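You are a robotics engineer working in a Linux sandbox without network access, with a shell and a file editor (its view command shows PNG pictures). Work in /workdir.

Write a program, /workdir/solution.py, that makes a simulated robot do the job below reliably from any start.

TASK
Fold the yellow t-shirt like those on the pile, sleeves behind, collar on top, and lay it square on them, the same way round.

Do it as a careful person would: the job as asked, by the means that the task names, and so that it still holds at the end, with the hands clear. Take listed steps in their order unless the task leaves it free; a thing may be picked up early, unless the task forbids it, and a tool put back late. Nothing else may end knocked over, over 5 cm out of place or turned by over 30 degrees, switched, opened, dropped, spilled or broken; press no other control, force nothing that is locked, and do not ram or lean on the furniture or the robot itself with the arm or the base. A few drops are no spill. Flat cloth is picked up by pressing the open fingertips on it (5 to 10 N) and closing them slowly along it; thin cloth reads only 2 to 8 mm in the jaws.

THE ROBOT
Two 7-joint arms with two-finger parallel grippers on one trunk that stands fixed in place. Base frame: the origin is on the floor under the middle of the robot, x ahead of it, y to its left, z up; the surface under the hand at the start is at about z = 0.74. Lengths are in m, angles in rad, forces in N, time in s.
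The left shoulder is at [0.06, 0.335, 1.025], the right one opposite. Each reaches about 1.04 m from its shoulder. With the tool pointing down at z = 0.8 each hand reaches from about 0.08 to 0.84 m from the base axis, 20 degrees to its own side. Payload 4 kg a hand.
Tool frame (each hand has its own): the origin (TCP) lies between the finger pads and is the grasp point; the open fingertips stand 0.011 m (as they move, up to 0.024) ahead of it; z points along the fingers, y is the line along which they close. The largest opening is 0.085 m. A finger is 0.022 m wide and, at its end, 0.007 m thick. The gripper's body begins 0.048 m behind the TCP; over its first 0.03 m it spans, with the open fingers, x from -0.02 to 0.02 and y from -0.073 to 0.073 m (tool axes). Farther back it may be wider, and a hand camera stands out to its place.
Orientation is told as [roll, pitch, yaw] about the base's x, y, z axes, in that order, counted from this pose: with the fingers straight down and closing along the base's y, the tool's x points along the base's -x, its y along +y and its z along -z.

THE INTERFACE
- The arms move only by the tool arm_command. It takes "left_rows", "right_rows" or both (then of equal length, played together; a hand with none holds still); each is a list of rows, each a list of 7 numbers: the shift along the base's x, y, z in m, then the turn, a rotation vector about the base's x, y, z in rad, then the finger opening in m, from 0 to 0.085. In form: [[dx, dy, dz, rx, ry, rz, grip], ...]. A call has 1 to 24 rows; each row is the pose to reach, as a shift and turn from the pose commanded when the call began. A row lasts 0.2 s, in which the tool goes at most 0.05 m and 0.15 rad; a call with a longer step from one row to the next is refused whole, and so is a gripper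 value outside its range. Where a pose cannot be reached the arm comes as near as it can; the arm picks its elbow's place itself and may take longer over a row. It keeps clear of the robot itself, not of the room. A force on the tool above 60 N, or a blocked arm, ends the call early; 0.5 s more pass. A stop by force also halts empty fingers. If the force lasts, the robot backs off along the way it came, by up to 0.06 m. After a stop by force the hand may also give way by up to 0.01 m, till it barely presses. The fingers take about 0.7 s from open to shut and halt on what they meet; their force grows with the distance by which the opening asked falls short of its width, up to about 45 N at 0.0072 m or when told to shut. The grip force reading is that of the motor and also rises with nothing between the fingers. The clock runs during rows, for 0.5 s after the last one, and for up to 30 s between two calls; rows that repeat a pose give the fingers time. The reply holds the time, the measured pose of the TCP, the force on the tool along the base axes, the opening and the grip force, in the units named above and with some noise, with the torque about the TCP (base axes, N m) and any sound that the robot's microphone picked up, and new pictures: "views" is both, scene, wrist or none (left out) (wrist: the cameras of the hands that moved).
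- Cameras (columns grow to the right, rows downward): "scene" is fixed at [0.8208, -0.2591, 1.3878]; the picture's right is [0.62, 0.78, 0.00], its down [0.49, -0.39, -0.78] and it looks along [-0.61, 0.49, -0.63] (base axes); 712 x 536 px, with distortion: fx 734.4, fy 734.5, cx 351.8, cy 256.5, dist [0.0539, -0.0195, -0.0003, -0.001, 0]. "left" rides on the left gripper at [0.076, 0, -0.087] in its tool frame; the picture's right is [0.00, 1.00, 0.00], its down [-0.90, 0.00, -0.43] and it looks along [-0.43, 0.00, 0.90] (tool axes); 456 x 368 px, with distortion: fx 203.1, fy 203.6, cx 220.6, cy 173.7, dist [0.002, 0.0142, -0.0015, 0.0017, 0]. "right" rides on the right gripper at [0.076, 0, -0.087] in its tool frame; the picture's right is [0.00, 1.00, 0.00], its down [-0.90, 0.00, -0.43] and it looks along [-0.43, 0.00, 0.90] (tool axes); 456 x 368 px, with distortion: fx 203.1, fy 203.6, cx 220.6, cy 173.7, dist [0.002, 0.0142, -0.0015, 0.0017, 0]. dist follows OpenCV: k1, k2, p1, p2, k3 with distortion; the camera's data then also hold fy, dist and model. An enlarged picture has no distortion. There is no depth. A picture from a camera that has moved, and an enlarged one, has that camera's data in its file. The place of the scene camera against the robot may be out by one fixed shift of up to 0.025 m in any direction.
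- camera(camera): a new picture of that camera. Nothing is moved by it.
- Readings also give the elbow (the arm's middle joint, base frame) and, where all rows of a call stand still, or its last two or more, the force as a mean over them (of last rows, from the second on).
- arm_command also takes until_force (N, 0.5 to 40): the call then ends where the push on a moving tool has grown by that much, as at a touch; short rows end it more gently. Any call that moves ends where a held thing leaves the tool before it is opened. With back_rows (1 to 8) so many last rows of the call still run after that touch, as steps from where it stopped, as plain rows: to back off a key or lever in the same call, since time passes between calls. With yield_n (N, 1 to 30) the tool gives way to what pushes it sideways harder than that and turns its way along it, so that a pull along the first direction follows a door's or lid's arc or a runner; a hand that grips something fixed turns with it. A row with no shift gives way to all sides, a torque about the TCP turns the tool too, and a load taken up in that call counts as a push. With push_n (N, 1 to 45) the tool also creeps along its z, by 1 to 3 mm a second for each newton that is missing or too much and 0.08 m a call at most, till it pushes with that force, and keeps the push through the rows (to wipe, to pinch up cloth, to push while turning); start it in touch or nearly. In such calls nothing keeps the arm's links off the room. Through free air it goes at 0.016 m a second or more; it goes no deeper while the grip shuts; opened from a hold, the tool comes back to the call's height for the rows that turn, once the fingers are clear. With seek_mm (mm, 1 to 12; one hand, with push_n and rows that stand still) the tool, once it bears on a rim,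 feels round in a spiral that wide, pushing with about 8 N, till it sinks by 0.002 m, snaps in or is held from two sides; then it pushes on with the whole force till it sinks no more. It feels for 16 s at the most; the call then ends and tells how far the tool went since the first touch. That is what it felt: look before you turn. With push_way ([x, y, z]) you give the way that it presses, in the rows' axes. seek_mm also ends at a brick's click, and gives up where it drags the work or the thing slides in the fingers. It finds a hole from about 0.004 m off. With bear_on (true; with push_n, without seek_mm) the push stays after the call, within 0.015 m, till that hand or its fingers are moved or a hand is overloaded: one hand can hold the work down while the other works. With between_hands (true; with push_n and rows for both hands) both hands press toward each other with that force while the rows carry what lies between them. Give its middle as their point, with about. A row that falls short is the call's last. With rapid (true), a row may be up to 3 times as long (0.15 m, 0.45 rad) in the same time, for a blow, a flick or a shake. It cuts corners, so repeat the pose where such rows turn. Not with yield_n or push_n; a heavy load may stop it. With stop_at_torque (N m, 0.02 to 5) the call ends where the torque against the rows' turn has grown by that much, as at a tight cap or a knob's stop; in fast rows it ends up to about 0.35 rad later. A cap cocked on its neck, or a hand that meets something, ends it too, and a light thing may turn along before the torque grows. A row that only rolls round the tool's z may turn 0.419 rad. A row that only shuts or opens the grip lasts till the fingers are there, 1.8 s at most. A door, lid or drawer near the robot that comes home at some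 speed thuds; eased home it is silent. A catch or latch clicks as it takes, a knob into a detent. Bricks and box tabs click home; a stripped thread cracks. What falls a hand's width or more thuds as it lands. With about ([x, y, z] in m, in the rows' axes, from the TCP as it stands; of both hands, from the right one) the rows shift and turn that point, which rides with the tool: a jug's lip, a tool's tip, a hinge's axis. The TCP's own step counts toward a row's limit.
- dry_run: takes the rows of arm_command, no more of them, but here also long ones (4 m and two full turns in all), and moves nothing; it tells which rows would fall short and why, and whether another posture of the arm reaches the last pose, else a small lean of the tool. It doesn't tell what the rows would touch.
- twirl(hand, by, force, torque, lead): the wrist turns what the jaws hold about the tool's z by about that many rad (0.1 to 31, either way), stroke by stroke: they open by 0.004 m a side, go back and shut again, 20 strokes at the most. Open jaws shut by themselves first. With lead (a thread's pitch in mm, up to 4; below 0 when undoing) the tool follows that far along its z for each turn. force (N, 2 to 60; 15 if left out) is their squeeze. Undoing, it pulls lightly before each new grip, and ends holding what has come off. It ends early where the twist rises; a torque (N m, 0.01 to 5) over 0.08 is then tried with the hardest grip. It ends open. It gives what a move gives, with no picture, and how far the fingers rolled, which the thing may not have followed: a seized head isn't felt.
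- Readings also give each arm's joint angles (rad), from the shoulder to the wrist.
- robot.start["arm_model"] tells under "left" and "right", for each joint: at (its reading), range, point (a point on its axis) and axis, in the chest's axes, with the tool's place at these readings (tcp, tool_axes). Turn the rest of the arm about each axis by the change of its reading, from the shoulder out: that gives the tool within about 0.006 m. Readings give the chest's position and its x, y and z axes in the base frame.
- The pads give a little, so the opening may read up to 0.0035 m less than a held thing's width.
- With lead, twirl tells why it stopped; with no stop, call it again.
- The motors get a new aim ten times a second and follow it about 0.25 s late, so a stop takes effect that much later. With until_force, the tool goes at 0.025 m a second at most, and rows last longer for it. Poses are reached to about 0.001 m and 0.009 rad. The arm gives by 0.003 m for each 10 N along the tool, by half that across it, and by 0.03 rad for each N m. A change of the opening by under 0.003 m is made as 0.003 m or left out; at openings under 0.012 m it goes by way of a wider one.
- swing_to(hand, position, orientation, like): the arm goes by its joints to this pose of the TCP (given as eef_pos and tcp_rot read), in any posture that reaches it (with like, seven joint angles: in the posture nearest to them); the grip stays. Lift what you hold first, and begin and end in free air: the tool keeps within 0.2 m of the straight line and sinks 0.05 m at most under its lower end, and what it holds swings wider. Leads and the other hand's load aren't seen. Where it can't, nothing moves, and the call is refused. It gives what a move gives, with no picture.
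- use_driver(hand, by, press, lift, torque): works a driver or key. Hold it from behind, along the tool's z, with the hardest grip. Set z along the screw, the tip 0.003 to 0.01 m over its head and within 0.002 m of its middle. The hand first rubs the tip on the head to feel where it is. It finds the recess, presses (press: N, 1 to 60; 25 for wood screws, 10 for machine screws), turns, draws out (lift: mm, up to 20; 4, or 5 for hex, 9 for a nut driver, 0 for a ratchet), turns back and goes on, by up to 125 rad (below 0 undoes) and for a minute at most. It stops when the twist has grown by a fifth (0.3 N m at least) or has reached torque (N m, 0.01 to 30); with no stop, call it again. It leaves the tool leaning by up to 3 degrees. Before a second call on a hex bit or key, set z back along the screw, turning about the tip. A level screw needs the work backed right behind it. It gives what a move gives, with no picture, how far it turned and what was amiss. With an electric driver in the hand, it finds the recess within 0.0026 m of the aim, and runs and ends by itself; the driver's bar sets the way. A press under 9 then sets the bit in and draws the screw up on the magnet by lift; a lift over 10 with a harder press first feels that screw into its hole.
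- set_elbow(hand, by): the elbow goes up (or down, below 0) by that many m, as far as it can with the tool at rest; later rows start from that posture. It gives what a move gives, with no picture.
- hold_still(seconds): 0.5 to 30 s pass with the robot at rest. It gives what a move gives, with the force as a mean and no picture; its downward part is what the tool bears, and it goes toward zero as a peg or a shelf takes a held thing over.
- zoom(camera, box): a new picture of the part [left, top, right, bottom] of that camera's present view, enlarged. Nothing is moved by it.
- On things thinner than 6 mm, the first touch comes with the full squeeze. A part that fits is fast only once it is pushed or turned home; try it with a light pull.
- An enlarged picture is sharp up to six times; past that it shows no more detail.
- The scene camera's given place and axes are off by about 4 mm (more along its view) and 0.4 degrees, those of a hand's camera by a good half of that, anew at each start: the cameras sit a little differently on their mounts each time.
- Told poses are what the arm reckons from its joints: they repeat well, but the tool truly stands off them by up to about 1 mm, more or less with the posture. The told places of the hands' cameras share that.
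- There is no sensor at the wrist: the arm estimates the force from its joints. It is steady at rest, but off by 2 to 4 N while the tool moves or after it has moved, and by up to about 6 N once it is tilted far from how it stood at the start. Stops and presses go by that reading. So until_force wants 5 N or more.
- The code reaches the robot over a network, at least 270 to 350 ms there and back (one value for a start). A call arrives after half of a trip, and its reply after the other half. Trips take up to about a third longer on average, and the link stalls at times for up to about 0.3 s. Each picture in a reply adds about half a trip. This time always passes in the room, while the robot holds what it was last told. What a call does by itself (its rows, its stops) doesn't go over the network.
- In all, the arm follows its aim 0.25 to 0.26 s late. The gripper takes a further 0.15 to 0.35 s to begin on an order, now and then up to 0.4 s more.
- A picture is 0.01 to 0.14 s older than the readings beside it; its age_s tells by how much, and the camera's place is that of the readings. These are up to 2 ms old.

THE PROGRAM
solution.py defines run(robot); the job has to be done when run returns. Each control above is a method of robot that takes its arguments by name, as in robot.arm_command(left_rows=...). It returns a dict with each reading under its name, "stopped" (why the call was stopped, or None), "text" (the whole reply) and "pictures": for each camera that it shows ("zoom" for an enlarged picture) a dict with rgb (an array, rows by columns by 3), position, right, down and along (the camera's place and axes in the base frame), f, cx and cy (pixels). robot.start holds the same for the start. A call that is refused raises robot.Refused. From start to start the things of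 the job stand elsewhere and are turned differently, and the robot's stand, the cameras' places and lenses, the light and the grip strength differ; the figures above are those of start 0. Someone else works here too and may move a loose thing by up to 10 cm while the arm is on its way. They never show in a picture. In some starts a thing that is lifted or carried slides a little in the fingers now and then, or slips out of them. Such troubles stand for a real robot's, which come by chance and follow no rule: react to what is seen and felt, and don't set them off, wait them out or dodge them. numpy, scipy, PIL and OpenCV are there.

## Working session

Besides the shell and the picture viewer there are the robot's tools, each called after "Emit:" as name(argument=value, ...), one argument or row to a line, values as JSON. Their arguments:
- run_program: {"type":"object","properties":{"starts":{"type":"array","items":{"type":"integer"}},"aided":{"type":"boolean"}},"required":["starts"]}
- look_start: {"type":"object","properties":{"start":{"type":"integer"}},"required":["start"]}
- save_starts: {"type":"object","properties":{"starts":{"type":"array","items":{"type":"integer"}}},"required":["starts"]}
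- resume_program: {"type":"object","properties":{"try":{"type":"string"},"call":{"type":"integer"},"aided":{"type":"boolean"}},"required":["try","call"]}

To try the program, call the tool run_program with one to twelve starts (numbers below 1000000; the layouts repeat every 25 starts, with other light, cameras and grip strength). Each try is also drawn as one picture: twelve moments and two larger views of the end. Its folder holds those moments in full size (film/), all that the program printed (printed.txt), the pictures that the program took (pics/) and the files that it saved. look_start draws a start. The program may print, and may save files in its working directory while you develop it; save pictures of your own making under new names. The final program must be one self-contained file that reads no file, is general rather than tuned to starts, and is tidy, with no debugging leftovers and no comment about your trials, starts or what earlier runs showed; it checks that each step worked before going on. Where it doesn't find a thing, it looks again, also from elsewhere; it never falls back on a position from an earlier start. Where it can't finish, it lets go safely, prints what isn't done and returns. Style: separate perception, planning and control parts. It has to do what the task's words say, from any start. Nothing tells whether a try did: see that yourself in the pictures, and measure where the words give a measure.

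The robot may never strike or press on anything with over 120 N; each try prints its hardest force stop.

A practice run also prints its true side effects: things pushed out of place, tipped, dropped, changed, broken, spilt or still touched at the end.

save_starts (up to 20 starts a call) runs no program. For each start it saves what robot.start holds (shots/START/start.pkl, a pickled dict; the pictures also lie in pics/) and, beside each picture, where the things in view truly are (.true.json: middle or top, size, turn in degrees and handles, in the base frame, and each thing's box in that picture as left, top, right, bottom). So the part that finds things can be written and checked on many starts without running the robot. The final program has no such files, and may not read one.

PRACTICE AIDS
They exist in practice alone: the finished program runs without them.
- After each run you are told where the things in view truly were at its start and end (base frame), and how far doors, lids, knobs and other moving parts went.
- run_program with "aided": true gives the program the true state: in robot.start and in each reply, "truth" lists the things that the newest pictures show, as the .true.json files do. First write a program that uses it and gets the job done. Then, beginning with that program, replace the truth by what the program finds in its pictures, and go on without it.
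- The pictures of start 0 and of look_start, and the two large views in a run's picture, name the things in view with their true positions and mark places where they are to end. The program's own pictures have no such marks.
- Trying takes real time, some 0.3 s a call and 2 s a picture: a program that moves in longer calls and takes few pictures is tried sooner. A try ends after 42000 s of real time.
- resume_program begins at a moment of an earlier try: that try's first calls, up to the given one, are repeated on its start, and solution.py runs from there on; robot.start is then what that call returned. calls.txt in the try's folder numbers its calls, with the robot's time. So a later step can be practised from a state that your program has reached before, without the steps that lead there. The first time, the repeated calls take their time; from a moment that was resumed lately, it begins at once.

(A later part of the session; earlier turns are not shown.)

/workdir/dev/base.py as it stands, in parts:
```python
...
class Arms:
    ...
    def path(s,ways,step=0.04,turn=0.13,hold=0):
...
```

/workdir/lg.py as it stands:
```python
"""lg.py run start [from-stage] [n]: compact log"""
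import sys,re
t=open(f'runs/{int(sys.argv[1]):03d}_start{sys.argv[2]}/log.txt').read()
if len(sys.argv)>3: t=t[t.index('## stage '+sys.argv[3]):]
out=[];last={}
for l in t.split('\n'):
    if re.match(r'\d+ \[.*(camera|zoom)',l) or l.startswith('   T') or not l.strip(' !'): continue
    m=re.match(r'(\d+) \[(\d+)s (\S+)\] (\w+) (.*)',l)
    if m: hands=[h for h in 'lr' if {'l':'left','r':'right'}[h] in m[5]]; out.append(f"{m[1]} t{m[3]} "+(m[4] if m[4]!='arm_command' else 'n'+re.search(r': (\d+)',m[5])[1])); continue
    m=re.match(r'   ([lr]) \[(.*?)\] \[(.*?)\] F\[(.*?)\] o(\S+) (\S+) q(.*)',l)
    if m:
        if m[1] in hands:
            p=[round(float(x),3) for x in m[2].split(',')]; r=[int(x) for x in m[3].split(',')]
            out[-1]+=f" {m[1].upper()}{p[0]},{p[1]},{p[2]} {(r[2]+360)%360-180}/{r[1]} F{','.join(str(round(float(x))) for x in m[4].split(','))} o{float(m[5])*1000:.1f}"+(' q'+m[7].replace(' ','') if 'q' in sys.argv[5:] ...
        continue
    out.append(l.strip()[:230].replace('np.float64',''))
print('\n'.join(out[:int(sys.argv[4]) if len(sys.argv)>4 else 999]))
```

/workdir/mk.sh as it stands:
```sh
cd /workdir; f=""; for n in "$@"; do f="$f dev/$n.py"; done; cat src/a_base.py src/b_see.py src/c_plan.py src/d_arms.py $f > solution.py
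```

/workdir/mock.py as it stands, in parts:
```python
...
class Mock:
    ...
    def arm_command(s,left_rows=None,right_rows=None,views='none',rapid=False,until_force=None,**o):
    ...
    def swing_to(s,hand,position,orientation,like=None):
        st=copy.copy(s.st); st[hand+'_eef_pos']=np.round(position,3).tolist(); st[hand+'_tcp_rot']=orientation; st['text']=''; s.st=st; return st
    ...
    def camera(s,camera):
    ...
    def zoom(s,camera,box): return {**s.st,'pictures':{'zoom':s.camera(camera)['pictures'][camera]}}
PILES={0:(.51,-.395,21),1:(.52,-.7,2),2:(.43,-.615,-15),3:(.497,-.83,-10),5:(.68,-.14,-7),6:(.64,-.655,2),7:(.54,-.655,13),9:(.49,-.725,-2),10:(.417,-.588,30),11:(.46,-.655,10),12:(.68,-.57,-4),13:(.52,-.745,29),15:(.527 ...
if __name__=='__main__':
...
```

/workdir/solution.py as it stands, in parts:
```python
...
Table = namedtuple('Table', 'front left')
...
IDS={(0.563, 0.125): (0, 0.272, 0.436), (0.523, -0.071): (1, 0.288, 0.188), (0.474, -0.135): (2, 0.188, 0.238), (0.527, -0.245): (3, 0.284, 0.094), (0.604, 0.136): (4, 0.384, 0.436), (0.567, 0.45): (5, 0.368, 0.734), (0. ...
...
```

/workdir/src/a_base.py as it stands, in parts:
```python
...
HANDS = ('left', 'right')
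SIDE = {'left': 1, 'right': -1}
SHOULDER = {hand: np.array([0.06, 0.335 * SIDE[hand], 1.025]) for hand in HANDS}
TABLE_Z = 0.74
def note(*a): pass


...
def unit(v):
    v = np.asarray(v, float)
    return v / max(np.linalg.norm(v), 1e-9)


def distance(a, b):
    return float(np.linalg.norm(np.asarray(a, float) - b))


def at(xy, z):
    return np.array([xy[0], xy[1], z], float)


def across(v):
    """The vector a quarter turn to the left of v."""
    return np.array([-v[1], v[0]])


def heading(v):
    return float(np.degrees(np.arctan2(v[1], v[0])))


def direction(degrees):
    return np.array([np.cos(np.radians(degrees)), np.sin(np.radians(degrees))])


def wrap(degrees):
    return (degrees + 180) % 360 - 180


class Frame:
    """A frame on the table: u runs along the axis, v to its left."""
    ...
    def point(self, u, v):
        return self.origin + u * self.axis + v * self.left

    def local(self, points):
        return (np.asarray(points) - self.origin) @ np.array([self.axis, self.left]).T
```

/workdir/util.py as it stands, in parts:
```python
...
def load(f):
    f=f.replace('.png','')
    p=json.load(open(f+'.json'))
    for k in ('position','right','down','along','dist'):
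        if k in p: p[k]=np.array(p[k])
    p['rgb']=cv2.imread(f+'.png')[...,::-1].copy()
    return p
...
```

```bash
cd /workdir && mkdir -p old && cp -r src old/src_011 && cat > src/c_plan.py <<'E'

# ======================================================================== planning
# A pose is [x, y, z, turn, lean x, lean y, opening], with angles in degrees. The fingers point down,
# leaning by so much toward x and y. The camera is on the side of the heading turn, and the fingers
# close across that heading.

UPPER_ARM, FOREARM, HAND = 0.421, 0.314, 0.31
FINGERTIP = 0.02
REACH = 0.975


def swing_rotation(lean):
    return Rotation.from_rotvec(at(-across(lean), 0), degrees=True)


def tool_axes(pose):
    return (swing_rotation(pose[4:6]) * Rotation.from_euler('z', pose[3], degrees=True)).as_matrix() @ np.diag([1.0, -1.0, -1.0])


def pointing(lean):
    angle = np.radians(np.linalg.norm(lean))
    return at(unit(lean) * np.sin(angle), -np.cos(angle))


def fingertips(pose):
    return pose[:3] + FINGERTIP * pointing(pose[4:6])


def tilt_of(pose):
    """How far the fingers lean toward the camera's side."""
    return float(pose[4:6] @ direction(pose[3]))


def bearing(hand, point):
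    return heading(np.asarray(point[:2]) - SHOULDER[hand][:2])


def unwrapped(hand, point, turn, most=180):
    towards = bearing(hand, point)
    return towards + np.clip(wrap(turn - towards), -most, most)


def strain(hand, tips, lean):
    """Above 0 where the arm would be too stretched, too folded or its wrist too bent."""
    z = pointing(lean)
    wrist = tips - (HAND + FINGERTIP) * z - SHOULDER[hand]
    d = np.linalg.norm(wrist)
    if not 0.27 < d < 0.70:
        return max(d - 0.70, 0.27 - d) * 10
    a = (UPPER_ARM ** 2 - FOREARM ** 2 + d * d) / (2 * d)
    elbow = wrist / d * a + unit([0, 0, 1] - wrist * wrist[2] / d ** 2) * np.sqrt(UPPER_ARM ** 2 - a * a)
    return max(np.degrees(np.arccos(np.clip(unit(wrist - elbow) @ z, -1, 1))) / 108 - 1, 0)


def holding(hand, xy, z, turn, tilt=0, opening=0.0):
    """The pose that has the fingertips at a point; the hand leans on from that tilt as far as its reach needs."""
    tips, wished, out = at(xy, z), tilt * direction(turn), direction(bearing(hand, xy))
    leans = (wished + extra * out for extra in sorted(range(-40, 91, 2), key=abs))
    lean = min((lean for lean in leans if np.linalg.norm(lean) < 90), key=lambda lean: strain(hand, tips, lean))
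    return np.array([*tips - FINGERTIP * pointing(lean), unwrapped(hand, xy, turn, 135), *lean, opening])


def level_angles(hand, tips, turn, tilt):
    """The turn and tilt nearest to those wished in which both fingertips reach a point at one height."""
    turn, towards = unwrapped(hand, tips, turn, 130), bearing(hand, tips)
    options = [(t, k) for t in np.linspace(turn, towards, 13) for k in tilt + np.arange(-60, 61, 3) if -21 <= k <= 58]
    return min(options, key=lambda o: 1000 * strain(hand, tips, o[1] * direction(o[0])) + abs(o[0] - turn) + abs(o[1] - tilt))


def pinching(hand, xy, z, turn, tilt=0, opening=0.04):
    """The pose in which the open fingertips press on cloth that lies on a surface at height z."""
    turn, tilt = level_angles(hand, at(xy, z), turn, tilt)
    ahead = 0.024 - 0.93 * (0.0572 - np.sqrt(0.0572 ** 2 - (max(opening, 0.01) / 2 - 0.005) ** 2))
    sin, cos = np.sin(np.radians(tilt)), np.cos(np.radians(tilt))
    back = ahead * sin - 0.011 * cos * np.clip(tilt / 15, -1, 1)
    return np.array([*np.asarray(xy) - direction(turn) * back, z + 0.001 + ahead * cos + 0.011 * abs(sin),
                     turn, *tilt * direction(turn), opening])


def viewing(hand, xy, z=1.22, tilt=12, turn=0):
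    return holding(hand, xy, z, turn, tilt, 0.085)


def shifted(pose, shift, opening=None):
    return np.array([*pose[:3] + shift, *pose[3:6], pose[6] if opening is None else opening])


def raised(hand, pose, rise, opening=None):
    tips = fingertips(pose)
    return holding(hand, tips[:2], tips[2] + rise, pose[3], tilt_of(pose), pose[6] if opening is None else opening)


def abreast(middle, half, z, tilt=0):
    """Poses for both hands, side by side about a point."""
    points = {hand: np.add(middle, [0, SIDE[hand] * half]) for hand in HANDS}
    return {hand: holding(hand, xy, z, 0.6 * bearing(hand, xy), tilt) for hand, xy in points.items()}


def arc(grips, ends, height, end_z):
    """Waypoints that carry pinched cloth over to its new places in a fold."""
    ways = []
    for share, rise in ((0.08, 0.45), (0.28, 0.9), (0.5, 1.0), (0.72, 0.85), (0.92, 0.3), (1.0, 0.0)):
        way = {}
        for hand, grip in grips.items():
            start = fingertips(grip)
            tips = start + share * (at(ends[hand], end_z) - start)
            way[hand] = holding(hand, tips[:2], tips[2] + rise * height[hand], grip[3], tilt_of(grip))
        ways.append(way)
    return ways


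def push_angles(hand, xy, way):
    """Turn, tilt and strain of a hand that pushes in a direction with the fingers side by side, leaning clear."""
    ahead = abs(wrap(heading(way) - bearing(hand, xy))) < 90
    turn = unwrapped(hand, xy, heading(way if ahead else -way))
    tilts = (21, 18, 24, 15, 27, 12, 30, 36, 42, 48) if ahead else range(-6, 22, 3)
    cost, _, tilt = min((strain(hand, at(xy, 0.755), k * direction(turn)), i, k) for i, k in enumerate(tilts))
    return turn, tilt, cost


def pushing(hand, xy, z, way):
    """The pose in which the open fingers push in a direction with their tips at a point."""
    turn, tilt, _ = push_angles(hand, xy, way)
    lean = tilt * direction(turn)
    tips = at(xy, z + 0.011 * abs(np.sin(np.radians(tilt))))
    return np.array([*tips - 0.011 * pointing(lean), turn, *lean, 0.085])


def corners(frame, length, width):
    return np.array([frame.point(a * length / 2, b * width / 2) for a, b in ((1, 1), (-1, 1), (-1, -1), (1, -1))])


def next_push(pile, target):
    """Where the fingers meet the pile, the side's inward direction, and the push that brings it nearest to a target."""
    error = target - pile.origin
    normal, half = max(((pile.axis, 0.118), (-pile.axis, 0.118), (pile.left, 0.106), (-pile.left, 0.106)), key=lambda side: side[0] @ error)
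    way = direction(heading(normal) + np.clip(wrap(heading(error) - heading(normal)), -20, 20))
    return pile.origin - way * half / (way @ normal), normal, way * min(error @ way, error @ normal / (way @ normal))


def can_push(pile, target):
    """Whether the right hand can slide the pile there."""
    for _ in range(2):
        if distance(pile.origin, target) > 0.02:
            contact, normal, shift = next_push(pile, target)
            if any(push_angles('right', xy, normal)[2] > 0 for xy in (contact - 0.05 * normal, contact + shift)):
                return False
            pile = Frame(pile.origin + shift, pile.axis)
    return True


def place_in_reach(pile, table, keep_off):
    """The nearest place on the table for the pile at which the left hand reaches all along its left side."""
    shifts = np.mgrid[-0.3:0.151:0.01, 0:0.451:0.01].reshape(2, -1).T.round(3)
    for shift in sorted(shifts, key=lambda s: np.linalg.norm(s) * (2 if 18 < (heading(s) - pile.heading) % 90 < 72 else 1)):
        frame = Frame(pile.origin + shift, pile.axis)
        if max(distance(at(frame.point(u, 0.08), z), SHOULDER['left']) for u, z in ((0.095, 0.79), (-0.11, 1.0))) > REACH:
            continue
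        if not shift.any() or (corners(frame, 0.245, 0.215)[:, 0].min() > table.front + 0.01 and abs(frame.local(keep_off)).max(1).min() > 0.16
                               and can_push(pile, frame.origin) and can_push(frame, pile.origin)):
            return frame.origin
    return None
E
cat > src/d_arms.py <<'E'


# ======================================================================== control

class Arms:
    """Moves of the two arms, told as poses and waypoints."""

    TOLD = np.diag([-1.0, 1.0, -1.0])

    def __init__(self, robot):
        self.robot = robot
        self.state = robot.start
        self.opening = {hand: 0.085 for hand in HANDS}

    def axes(self, hand):
        return Rotation.from_euler('xyz', self.state[hand + '_tcp_rot']).as_matrix() @ self.TOLD

    def pose(self, hand):
        position, axes = self.state[hand + '_eef_pos'], self.axes(hand)
        lean = unit(axes[:2, 2]) * np.degrees(np.arccos(np.clip(-axes[2, 2], -1, 1)))
        turn = heading(swing_rotation(lean).inv().apply(axes[:, 0]))
        return np.array([*position, unwrapped(hand, position, turn), *lean, self.opening[hand]])

    def holds(self, hand):
        return self.state[hand + '_opening'] > 0.0012

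    def tension(self):
        line = unit(self.pose('right')[:3] - self.pose('left')[:3])
        return float(np.subtract(self.state['left_wrist_force'], self.state['right_wrist_force']) @ line / 2)

    def swing(self, hand, pose):
        """Go to a pose by the joints, into a posture with the elbow up and the wrist unwound."""
        angles = Rotation.from_matrix(tool_axes(pose) @ self.TOLD).as_euler('xyz')
        like = [-np.radians(bearing(hand, pose)), 0.4, 0.0, 1.5, 0.0, 1.0, 0.0]
        try:
            self.state = self.robot.swing_to(hand=hand, position=pose[:3].tolist(), orientation=angles.tolist(),
                                             like=[float(a) for a in like])
        except self.robot.Refused as refusal:
            note('refused', refusal)
            return False
        return distance(self.pose(hand)[:3], pose[:3]) < 0.02

    def unwind(self, hand):
        """Bring an empty hand's arm back into its plain posture if it has wound itself up."""
        joints = self.state[hand + '_joint angles']
        if abs(joints[2]) < 1.7 and abs(joints[4]) < 1.5:
            return
        note('unwind', hand, joints)
        here, other = self.pose(hand), self.pose(OTHER[hand])
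        xy = [0.47, SIDE[hand] * max(min(SIDE[hand] * here[1], 0.45), SIDE[hand] * other[1] + 0.28)]
        self.move({hand: holding(hand, xy, 0.95, bearing(hand, xy), 30, here[6])})
        self.swing(hand, holding(hand, xy, 0.98, bearing(hand, xy), 15))

    def track(self, ways, step):
        """Poses row by row through waypoints, which name hands and may set 'rows' or 'step'."""
        now = {hand: self.pose(hand) for hand in HANDS if any(hand in way for way in ways)}
        track = []
        for way in ways:
            goal = {hand: way.get(hand, pose) for hand, pose in now.items()}
            count = way.get('rows', 1)
            for hand in now:
                turns = Rotation.from_matrix([tool_axes(pose) for pose in np.linspace(now[hand], goal[hand], 7)])
                count = max(count, distance(now[hand][:3], goal[hand][:3]) / way.get('step', step),
                            6 * (turns[1:] * turns[:-1].inv()).magnitude().max() / 0.14)
            count = int(np.ceil(count))
            track += [{hand: now[hand] + (goal[hand] - now[hand]) * k / count for hand in now} for k in range(1, count + 1)]
            now = goal
        return track

    def rows(self, hand, poses):
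        origin, axes = self.pose(hand)[:3], self.axes(hand)
        return [[*(pose[:3] - origin).tolist(), *Rotation.from_matrix(tool_axes(pose) @ axes.T).as_rotvec().tolist(),
                 float(np.clip(pose[6], 0, 0.085))] for pose in poses]

    def move(self, *ways, step=0.047, **options):
        """Follow waypoints, going on past rows that fall short; False if the arms were stopped or did not arrive."""
        misses = 0
        while ways and misses < 3:
            track = self.track(ways, step)
            part, hands = track[:24], list(track[0])
            self.state = self.robot.arm_command(**{hand + '_rows': self.rows(hand, [row[hand] for row in part]) for hand in hands}, **options)
            gaps = [max(distance(self.pose(hand)[:3], row[hand][:3]) for hand in hands) for row in part]
            arrived = gaps[-1] < 0.015 and not self.state['stopped']
            last = len(part) - 1 if arrived else int(np.argmin(gaps))
            self.opening.update({hand: part[last][hand][6] for hand in hands})
            if self.state['stopped']:
                return False
            ways = track[last + 1:] if arrived else track[min(last + 2, len(track) - 1):]
            misses += not arrived
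        return not ways

    def photo(self, hand):
        return self.robot.camera(camera=hand)['pictures'][hand]

    def press(self, poses, least, *approach):
        """Set the fingertips down at these poses and correct their height until each presses gently."""
        before = {hand: self.state[hand + '_wrist_force'][2] for hand in poses}
        self.move(*approach, {**poses, 'rows': 2})
        for _ in range(2):
            press = {hand: self.state[hand + '_wrist_force'][2] - before[hand] for hand in poses}
            note('press', {h: round(f, 1) for h, f in press.items()})
            if all(least < force < 16 for force in press.values()):
                break
            self.move({hand: shifted(self.pose(hand), [0, 0, np.clip((force - 9) / 2500, -0.004, 0.004) - force / 3300])
                       for hand, force in press.items()})

    def pinch(self, grips, least=2.5):
        """From above the grips, press the fingertips on the cloth and shut them; True if all hold cloth."""
        self.press(grips, least, {hand: shifted(pose, [0, 0, 0.02]) for hand, pose in grips.items()})
        self.move({hand: shifted(self.pose(hand), 0, 0.0) for hand in grips})
        return all(self.holds(hand) for hand in grips)

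    def let_go(self, hands, onward=(0, 0), rise=0.03, opening=0.035):
        """Open the fingers, draw them on a little so that the cloth drops flat, and lift them."""
        poses = {hand: self.pose(hand) for hand in hands}
        drawn = {hand: shifted(pose, at(onward, rise), opening) for hand, pose in poses.items()}
        self.move(*({**{hand: shifted(pose, [0, 0, dz], opening) for hand, pose in poses.items()}, 'rows': rows} for dz, rows in ((0.001, 1), (0.003, 4))),
                  {**drawn, 'step': 0.025 if rise < 0.02 else 0.047}, {hand: raised(hand, pose, 0.11 - rise) for hand, pose in drawn.items()})

    def smooth_open(self, spots, z, opening):
        """Set pinched cloth down on a surface at height z and open the fingers along it, which spreads the pinch."""
        now = {hand: self.pose(hand) for hand in spots}

        def low(z, opening, rows=1):
            return {**{hand: pinching(hand, xy, z, now[hand][3], tilt_of(now[hand]), opening) for hand, xy in spots.items()}, 'rows': rows}
        self.move(low(z, 0.0, 2))
        self.move(low(z, 0.02, 2), low(z, opening, 5), low(z, opening, 2), low(z + 0.05, opening),
                  {hand: raised(hand, low(z, opening)[hand], 0.12) for hand in spots})

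    def pull_taut(self, middle, z, most):
        """Draw the hands apart until the cloth between them is taut; gives half their distance then."""
        self.move(abreast(middle, most, z, 15), until_force=5)
        half = distance(*(fingertips(self.pose(hand)) for hand in HANDS)) / 2
        note('taut', half, self.tension())
        return half - max(self.tension() - 1.5, 0) / 600
E
python - <<'E'
s=open('/workdir/src/a_base.py').read()
if 'OTHER' not in s:
    s=s.replace("SHOULDER =","OTHER = {'left': 'right', 'right': 'left'}\nSHOULDER =")
    open('/workdir/src/a_base.py','w').write(s)
E
sh mk.sh ids; python - <<'E'
import sys; sys.path.insert(0,'/workdir')
import solution as S, numpy as np, time
from mock import PILES
for k,(i,front,left) in sorted(S.IDS.items(),key=lambda kv:kv[1]):
    if i not in PILES: continue
    x,y,h=PILES[i]; P=S.Frame((x,y),S.direction(h))
    yw=float(np.clip(0,max(y+0.42,left-0.5),left-0.28)); xh=max(0.83,front+0.52)
    keep=np.array([[a,b] for a in np.linspace(xh-0.24,xh,9) for b in np.linspace(yw-0.11,yw+0.11,9)])
    t=time.time(); r=S.place_in_reach(P,S.Table(front,left),keep)
    print(i,front,(x,y,h),'yw',round(yw,2),None if r is None else (r-P.origin).round(2), None if r is None else round(S.bearing('left',S.Frame(r,P.axis).point(.095,.08))-h), round(time.time()-t,2))
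E
```

```text
0 0.272 (0.51, -0.395, 21) yw 0.02 [0. 0.] -72 0.01
1 0.288 (0.52, -0.7, 2) yw -0.09 [-0.05  0.15] -60 0.01
2 0.188 (0.43, -0.615, -15) yw -0.04 [0.   0.09] -44 0.01
3 0.284 (0.497, -0.83, -10) yw -0.19 [0.   0.33] -45 0.03
5 0.368 (0.68, -0.14, -7) yw 0.28 [0. 0.] -22 0.01
6 0.386 (0.64, -0.655, 2) yw 0.0 [-0.04  0.21] -50 0.02
7 0.234 (0.54, -0.655, 13) yw -0.09 [-0.04  0.1 ] -70 0.01
9 0.276 (0.49, -0.725, -2) yw -0.09 [-0.03  0.18] -56 0.02
10 0.184 (0.417, -0.588, 30) yw -0.04 [0. 0.] -94 0.01
11 0.24 (0.46, -0.655, 10) yw -0.09 [-0.02  0.07] -71 0.01
12 0.388 (0.68, -0.57, -4) yw 0.0 [-0.03  0.19] -39 0.02
13 0.186 (0.52, -0.745, 29) yw -0.04 [-0.06  0.13] -91 0.01
15 0.224 (0.527, -0.616, 15) yw -0.09 [-0.02  0.06] -72 0.01
16 0.336 (0.66, -0.67, -30) yw -0.09 None None 0.07
18 0.334 (0.625, -0.685, 26) yw -0.14 [-0.07  0.14] -81 0.02
19 0.282 (0.555, -0.69, 28) yw 0.0 [-0.07  0.09] -88 0.01
20 0.234 (0.565, -0.583, -10) yw -0.05 [-0.01  0.13] -40 0.01
22 0.346 (0.656, -0.55, 3) yw 0.0 [-0.04  0.11] -50 0.01
23 0.28 (0.592, -0.526, 26) yw 0.0 [-0.01  0.  ] -79 0.01
24 0.384 (0.57, -0.505, 0) yw 0.0 [0.   0.04] -50 0.01
```

```bash
cd /workdir && python - <<'E'
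s=open('src/c_plan.py').read()
a=s.index('def next_push'); 
s=s[:a]+'''def next_push(pile, target):
    """Where the right hand meets the pile, that side's inward direction, and the push toward a target; or None."""
    error = target - pile.origin
    sides = (pile.axis, 0.118), (-pile.axis, 0.118), (pile.left, 0.106), (-pile.left, 0.106)
    for normal, half in sorted(sides, key=lambda side: -side[0] @ error):
        way = direction(heading(normal) + np.clip(wrap(heading(error) - heading(normal)), -20, 20))
        contact, shift = pile.origin - way * half / (way @ normal), way * min(error @ way, error @ normal / (way @ normal))
        if error @ normal > 0.01 and not any(push_angles('right', xy, normal)[2] for xy in (contact - 0.05 * normal, contact + shift)):
            return contact, normal, shift
    return None


def can_push(pile, target, table, keep_off):
    """Whether two pushes slide the pile there, on the table and clear of some points."""
    for _ in range(2):
        push = distance(pile.origin, target) > 0.015 and next_push(pile, target)
        if push:
            pile = Frame(pile.origin + push[2], pile.axis)
            if corners(pile, 0.245, 0.215)[:, 0].min() < table.front - 0.02 or abs(pile.local(keep_off)).max(1).min() < 0.15:
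                return False
    return distance(pile.origin, target) <= 0.015


def place_in_reach(pile, table, keep_off):
    """The nearest place for the pile at which the left hand reaches all along its left side."""
    shifts = np.mgrid[-0.3:0.151:0.01, 0:0.451:0.01].reshape(2, -1).T.round(3)
    for shift in sorted(shifts, key=lambda s: np.linalg.norm(s) * (2 if 18 < (heading(s) - pile.heading) % 90 < 72 else 1)):
        place = Frame(pile.origin + shift, pile.axis)
        if (max(distance(at(place.point(u, 0.08), z), SHOULDER['left']) for u, z in ((0.095, 0.79), (-0.11, 1.0))) < REACH
                and can_push(pile, place.origin, table, keep_off) and can_push(place, pile.origin, table, [[0, 0]])):
            return place.origin
    return None
'''
open('src/c_plan.py','w').write(s)
E
cat > pr.py <<'E'
import sys; sys.path.insert(0,'/workdir')
import solution as S, numpy as np, time, json
from mock import PILES
for k,(i,front,left) in sorted(S.IDS.items(),key=lambda kv:kv[1]):
    if i not in PILES: print(i,'?'); continue
    x,y,h=PILES[i]; P=S.Frame((x,y),S.direction(h))
    yw=float(np.clip(0,max(y+0.42,left-0.5),left-0.28)); xh=max(0.83,front+0.52)
    keep=np.array([[a,b] for a in np.linspace(xh-0.24,xh,9) for b in np.linspace(yw-0.11,yw+0.11,9)])
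    t=time.time(); r=S.place_in_reach(P,S.Table(front,left),keep)
    print(i,front,(x,y,h),'yw',round(yw,2),None if r is None else (r-P.origin).round(2), None if r is None else round(S.bearing('left',S.Frame(r,P.axis).point(.095,.08))-h), round(time.time()-t,2))
E
sh mk.sh ids; python pr.py | grep -v "^[0-9]* 0.*0.0[0-2]$"; for i in 4 8 14 17 21; do python - <<E
import json,glob
for f in glob.glob('/workdir/shots/$i/pics/*.true.json')+glob.glob('/workdir/runs/*_start$i/pics/*.true.json')[:6]:
    t=[x for x in json.load(open(f))['things'] if x['name'].startswith('folded')]
    if t: print($i,t[0]['centre'],t[0]['yaw']+90); break
E
done; grep -h "## table" runs/011_start108/log.txt runs/011_start121/log.txt
```

```text
3 0.284 (0.497, -0.83, -10) yw -0.19 [0.   0.33] -45 0.03
4 ?
8 ?
14 ?
16 0.336 (0.66, -0.67, -30) yw -0.09 None None 0.68
17 ?
21 ?
## table Table(front=0.19199999999999995, left=0.34199999999999997) [0.388, -0.538] 4.0 0.0
## table Table(front=0.24199999999999988, left=0.39) [0.394, -0.579] -5.0 0.0
```

```bash
cd /workdir && python lg.py 11 116 pile 14 q | cut -c1-220; python lg.py 11 116 low 14 q | cut -c1-220; cat runs/011_start116/printed.txt
```

```text
## stage pile
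83 t177.6 n9 R0.592,-0.609,1.139 -31/24 F1,1,0 o85.2 q[-1.0,0.6,-1.0,1.1,-2.5,-1.3,2.7]
## push [0.737, -0.769] [-0.131, 0.162]
86 t182.1 n7 R0.77,-0.79,0.935 -31/36 F0,1,0 o85.2 q[-0.8,1.1,-0.8,0.7,-2.2,-0.9,2.8]
87 t188.2 n22 R0.651,-0.633,0.91 -31/0 F-2,1,0 o85.2 q[-0.7,1.1,-0.9,0.7,-2.4,-1.6,2.8]
## stage pushed
88 t191.4 n8 R0.462,-0.446,1.139 -31/24 F0,0,-1 o85.2 q[-1.5,-0.0,-1.3,1.7,-3.0,-1.1,2.8]
## push [0.449, -0.617] [0.027, 0.038]
91 t197.0 n12 R0.429,-0.659,0.933 -115/-6 F-1,0,1 o85.2 q[-1.2,0.7,-0.7,1.5,-2.8,-1.2,1.6]
92 t200.7 n14 R0.453,-0.626,0.912 -115/-6 F-1,1,-1 o85.2 q[-1.1,0.7,-0.7,1.5,-2.8,-1.1,1.5]
## stage pushed
93 t204.4 n13 R0.466,-0.436,1.139 -25/24 F0,0,0 o85.2 q[-1.7,0.2,-1.7,1.7,-2.8,-1.1,2.7]
## stage hover
## grips [0.653, 0.003, 0.768, -54.756, 33.0, 0.04] [0.646, -0.155, 0.767, 10.244, 15.0, 0.04]
## stage low
111 t242.2 n6 R0.41,-0.448,0.917 -19/27 F0,-1,1 o85.2 q[-1.3,0.3,-1.2,2.4,-2.1,-0.4,2.1]
## push [0.433, -0.413] [0.148, -0.138]
113 t244.1 n2 R0.388,-0.395,0.935 -23/21 F0,0,0 o85.2 q[-1.4,0.2,-1.5,2.3,-2.4,-0.6,2.1]
114 t246.8 n22 R0.388,-0.394,0.865 -23/26 F0,2,0 o85.2 q[-1.0,0.5,-1.2,2.5,-1.5,-0.6,1.1]
! right hand out of reach, approached as far as the arm can: row 2 (row 2: joint 4 at its end (1 is at the shoulder); short by 0.017 m and 0.017 rad)
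## stage pushed
115 t249.9 n9 R0.599,-0.583,1.138 -23/24 F0,0,2 o85.2 q[-1.1,0.8,-1.5,1.1,-2.1,-1.5,2.6]
## push [0.445, -0.411] [0.139, -0.144]
118 t253.8 n8 R0.4,-0.39,0.934 -26/21 F0,1,0 o85.2 q[-1.2,0.5,-1.6,2.3,-2.1,-0.9,1.7]
119 t255.8 n22 R0.401,-0.389,0.847 -26/27 F-1,-1,1 o85.2 q[-0.8,0.6,-1.2,2.5,-1.4,-0.9,0.9]
! right hand out of reach, approached as far as the arm can: row 3 (row 3: joint 4 at its end (1 is at the shoulder); short by 0.042 m and 0.052 rad)
## stage pushed
120 t258.8 n9 R0.601,-0.589,1.139 -26/24 F1,-1,0 o85.2 q[-1.1,0.8,-1.6,1.1,-2.1,-1.5,2.5]
strip 0.2 0.92 folded 0.236 0.197 0.93 laid 0.225 0.236 0.84 [-0.004 -0.005] -1
```

```bash
cd /workdir && python - <<'E'
import pickle,glob,numpy as np
for d in sorted(glob.glob('runs/011_*')+glob.glob('runs/010_*')):
    C=pickle.load(open(d+'/calls.pkl','rb'))
    out=[]
    for c in C:
        t=[x for x in (c[2].get('truth') or []) if x['name'].startswith('folded')]
        if len(t)==2:
            t.sort(key=lambda x:x['centre'][2])
            s=f"{t[0]['centre'][:2]}{t[0]['yaw']+90:.0f} d{(1000*(np.array(t[1]['centre'][:2])-t[0]['centre'][:2])).round().astype(int).tolist()}{t[1]['yaw']-t[0]['yaw']:.0f}"
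            if not out or out[-1]!=s: out.append(s)
    print(d[5:],' | '.join(out))
E
```

```text
010_start12 [0.688, -0.568]-5 d[-9, 0]2 | [0.687, -0.557]-4 d[-10, 3]3 | [0.69, -0.426]-1 d[-9, 2]3 | [0.687, -0.445]-3 d[-9, 3]2 | [0.688, -0.568]-4 d[-10, 4]2
010_start13 [0.523, -0.74]28 d[-6, -9]2 | [0.517, -0.733]29 d[-9, -3]3 | [0.453, -0.62]31 d[-9, -3]2 | [0.459, -0.638]28 d[-10, -5]2 | [0.521, -0.744]26 d[-10, -4]2
010_start16 [0.669, -0.669]-32 d[-10, -4]3 | [0.646, -0.654]-32 d[-15, 3]0 | [0.536, -0.59]-32 d[-14, 2]1 | [0.547, -0.593]-31 d[-5, 0]2 | [0.661, -0.661]-30 d[-3, -1]2
010_start3 [0.502, -0.833]-11 d[-9, 5]2 | [0.503, -0.82]-10 d[-10, 13]4 | [0.538, -0.593]-7 d[-9, 11]2 | [0.533, -0.608]-10 d[-11, 9]2 | [0.495, -0.831]-13 d[-11, 11]2 | [0.496, -0.831]-13 d[-12, 11]2
010_start6 [0.647, -0.65]0 d[-10, -6]3 | [0.647, -0.639]1 d[-11, 1]3 | [0.644, -0.509]3 d[-12, 0]3 | [0.639, -0.528]1 d[-11, 0]2 | [0.639, -0.653]-2 d[-9, 2]2
010_start9 [0.493, -0.722]-3 d[-9, -4]3 | [0.489, -0.706]0 d[-9, -3]2 | [0.488, -0.576]2 d[-12, -2]3 | [0.481, -0.594]-1 d[-9, 0]3 | [0.481, -0.72]-2 d[-9, 2]2
011_start100 [0.514, -0.395]21 d[-8, -9]2 | [0.514, -0.395]21 d[-8, -10]2
011_start103 [0.502, -0.833]-11 d[-9, 5]2 | [0.49, -0.61]-10 d[-7, 15]1 | [0.489, -0.811]-15 d[-8, 4]-1 | [0.494, -0.814]-15 d[-3, 3]0
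011_start105 [0.688, -0.141]-8 d[-9, 2]3
011_start106 [0.647, -0.65]0 d[-10, -6]3 | [0.612, -0.546]4 d[-14, 1]2 | [0.624, -0.644]-4 d[-8, 4]0 | [0.633, -0.648]-4 d[-6, 3]1
011_start108 [0.398, -0.528]5 d[-12, -11]3
011_start110 [0.417, -0.588]30 d[-5, -9]3 | [0.387, -0.609]31 d[-9, -12]2
011_start113 [0.523, -0.74]28 d[-6, -9]2 | [0.502, -0.661]31 d[-10, 0]3 | [0.536, -0.635]32 d[-7, 2]2 | [0.477, -0.7]24 d[-7, 3]2 | [0.474, -0.752]21 d[-7, -13]4
011_start116 [0.669, -0.669]-32 d[-10, -4]3 | [0.522, -0.529]-24 d[-13, -1]3 | [0.539, -0.501]-23 d[-8, 5]3
011_start118 [0.629, -0.681]25 d[-6, -9]3 | [0.595, -0.622]29 d[-11, 2]3 | [0.595, -0.622]29 d[-11, 1]3 | [0.614, -0.677]24 d[-11, -3]2
011_start121 [0.396, -0.579]-3 d[-9, -3]3 | [0.379, -0.6]-6 d[-12, -1]3
011_start123 [0.593, -0.525]26 d[-7, -9]2
011_start124 [0.57, -0.505]0 d[-9, -6]2
```

```bash
cd /workdir && python - <<'E'
s=open('src/c_plan.py').read()
s=s.replace("tilts = (21, 18, 24, 15, 27, 12, 30, 36, 42, 48) if ahead else range(-6, 22, 3)","tilts = sorted(range(6, 49, 3), key=lambda k: abs(k - 21)) if ahead else range(-6, 37, 3)")
open('src/c_plan.py','w').write(s)
s=open('mock.py').read()
s=s.replace("PILES={0:","PILES={8:(.39,-.535,5),21:(.39,-.58,-3),0:")
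open('mock.py','w').write(s)
E
sh mk.sh ids; python pr.py | paste - - | cut -c1-170
```

```text
0 0.272 (0.51, -0.395, 21) yw 0.02 [0. 0.] -72 0.01	1 0.288 (0.52, -0.7, 2) yw -0.09 [-0.05  0.15] -60 0.02
2 0.188 (0.43, -0.615, -15) yw -0.04 [0.   0.09] -44 0.01	3 0.284 (0.497, -0.83, -10) yw -0.19 [-0.03  0.31] -47 0.03
4 ?	5 0.368 (0.68, -0.14, -7) yw 0.28 [0. 0.] -22 0.01
6 0.386 (0.64, -0.655, 2) yw 0.0 [-0.06  0.19] -51 0.02	7 0.234 (0.54, -0.655, 13) yw -0.09 [-0.04  0.1 ] -70 0.01
8 0.18 (0.39, -0.535, 5) yw 0.0 [0. 0.] -67 0.01	9 0.276 (0.49, -0.725, -2) yw -0.09 [-0.03  0.18] -56 0.02
10 0.184 (0.417, -0.588, 30) yw -0.04 [0. 0.] -94 0.01	11 0.24 (0.46, -0.655, 10) yw -0.09 [-0.02  0.07] -71 0.01
12 0.388 (0.68, -0.57, -4) yw 0.0 [-0.04  0.18] -40 0.02	13 0.186 (0.52, -0.745, 29) yw -0.04 [-0.06  0.13] -91 0.01
14 ?	15 0.224 (0.527, -0.616, 15) yw -0.09 [-0.02  0.06] -72 0.01
16 0.336 (0.66, -0.67, -30) yw -0.09 [-0.15  0.23] -23 0.14	17 ?
18 0.334 (0.625, -0.685, 26) yw -0.14 [-0.09  0.12] -82 0.02	19 0.282 (0.555, -0.69, 28) yw 0.0 [-0.07  0.09] -88 0.01
20 0.234 (0.565, -0.583, -10) yw -0.05 [-0.12  0.05] -49 0.02	21 0.234 (0.39, -0.58, -3) yw 0.0 [0. 0.] -60 0.01
22 0.346 (0.656, -0.55, 3) yw 0.0 [-0.04  0.11] -50 0.01	23 0.28 (0.592, -0.526, 26) yw 0.0 [-0.01  0.  ] -79 0.01
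24 0.384 (0.57, -0.505, 0) yw 0.0 [0.   0.04] -50 0.01	
```

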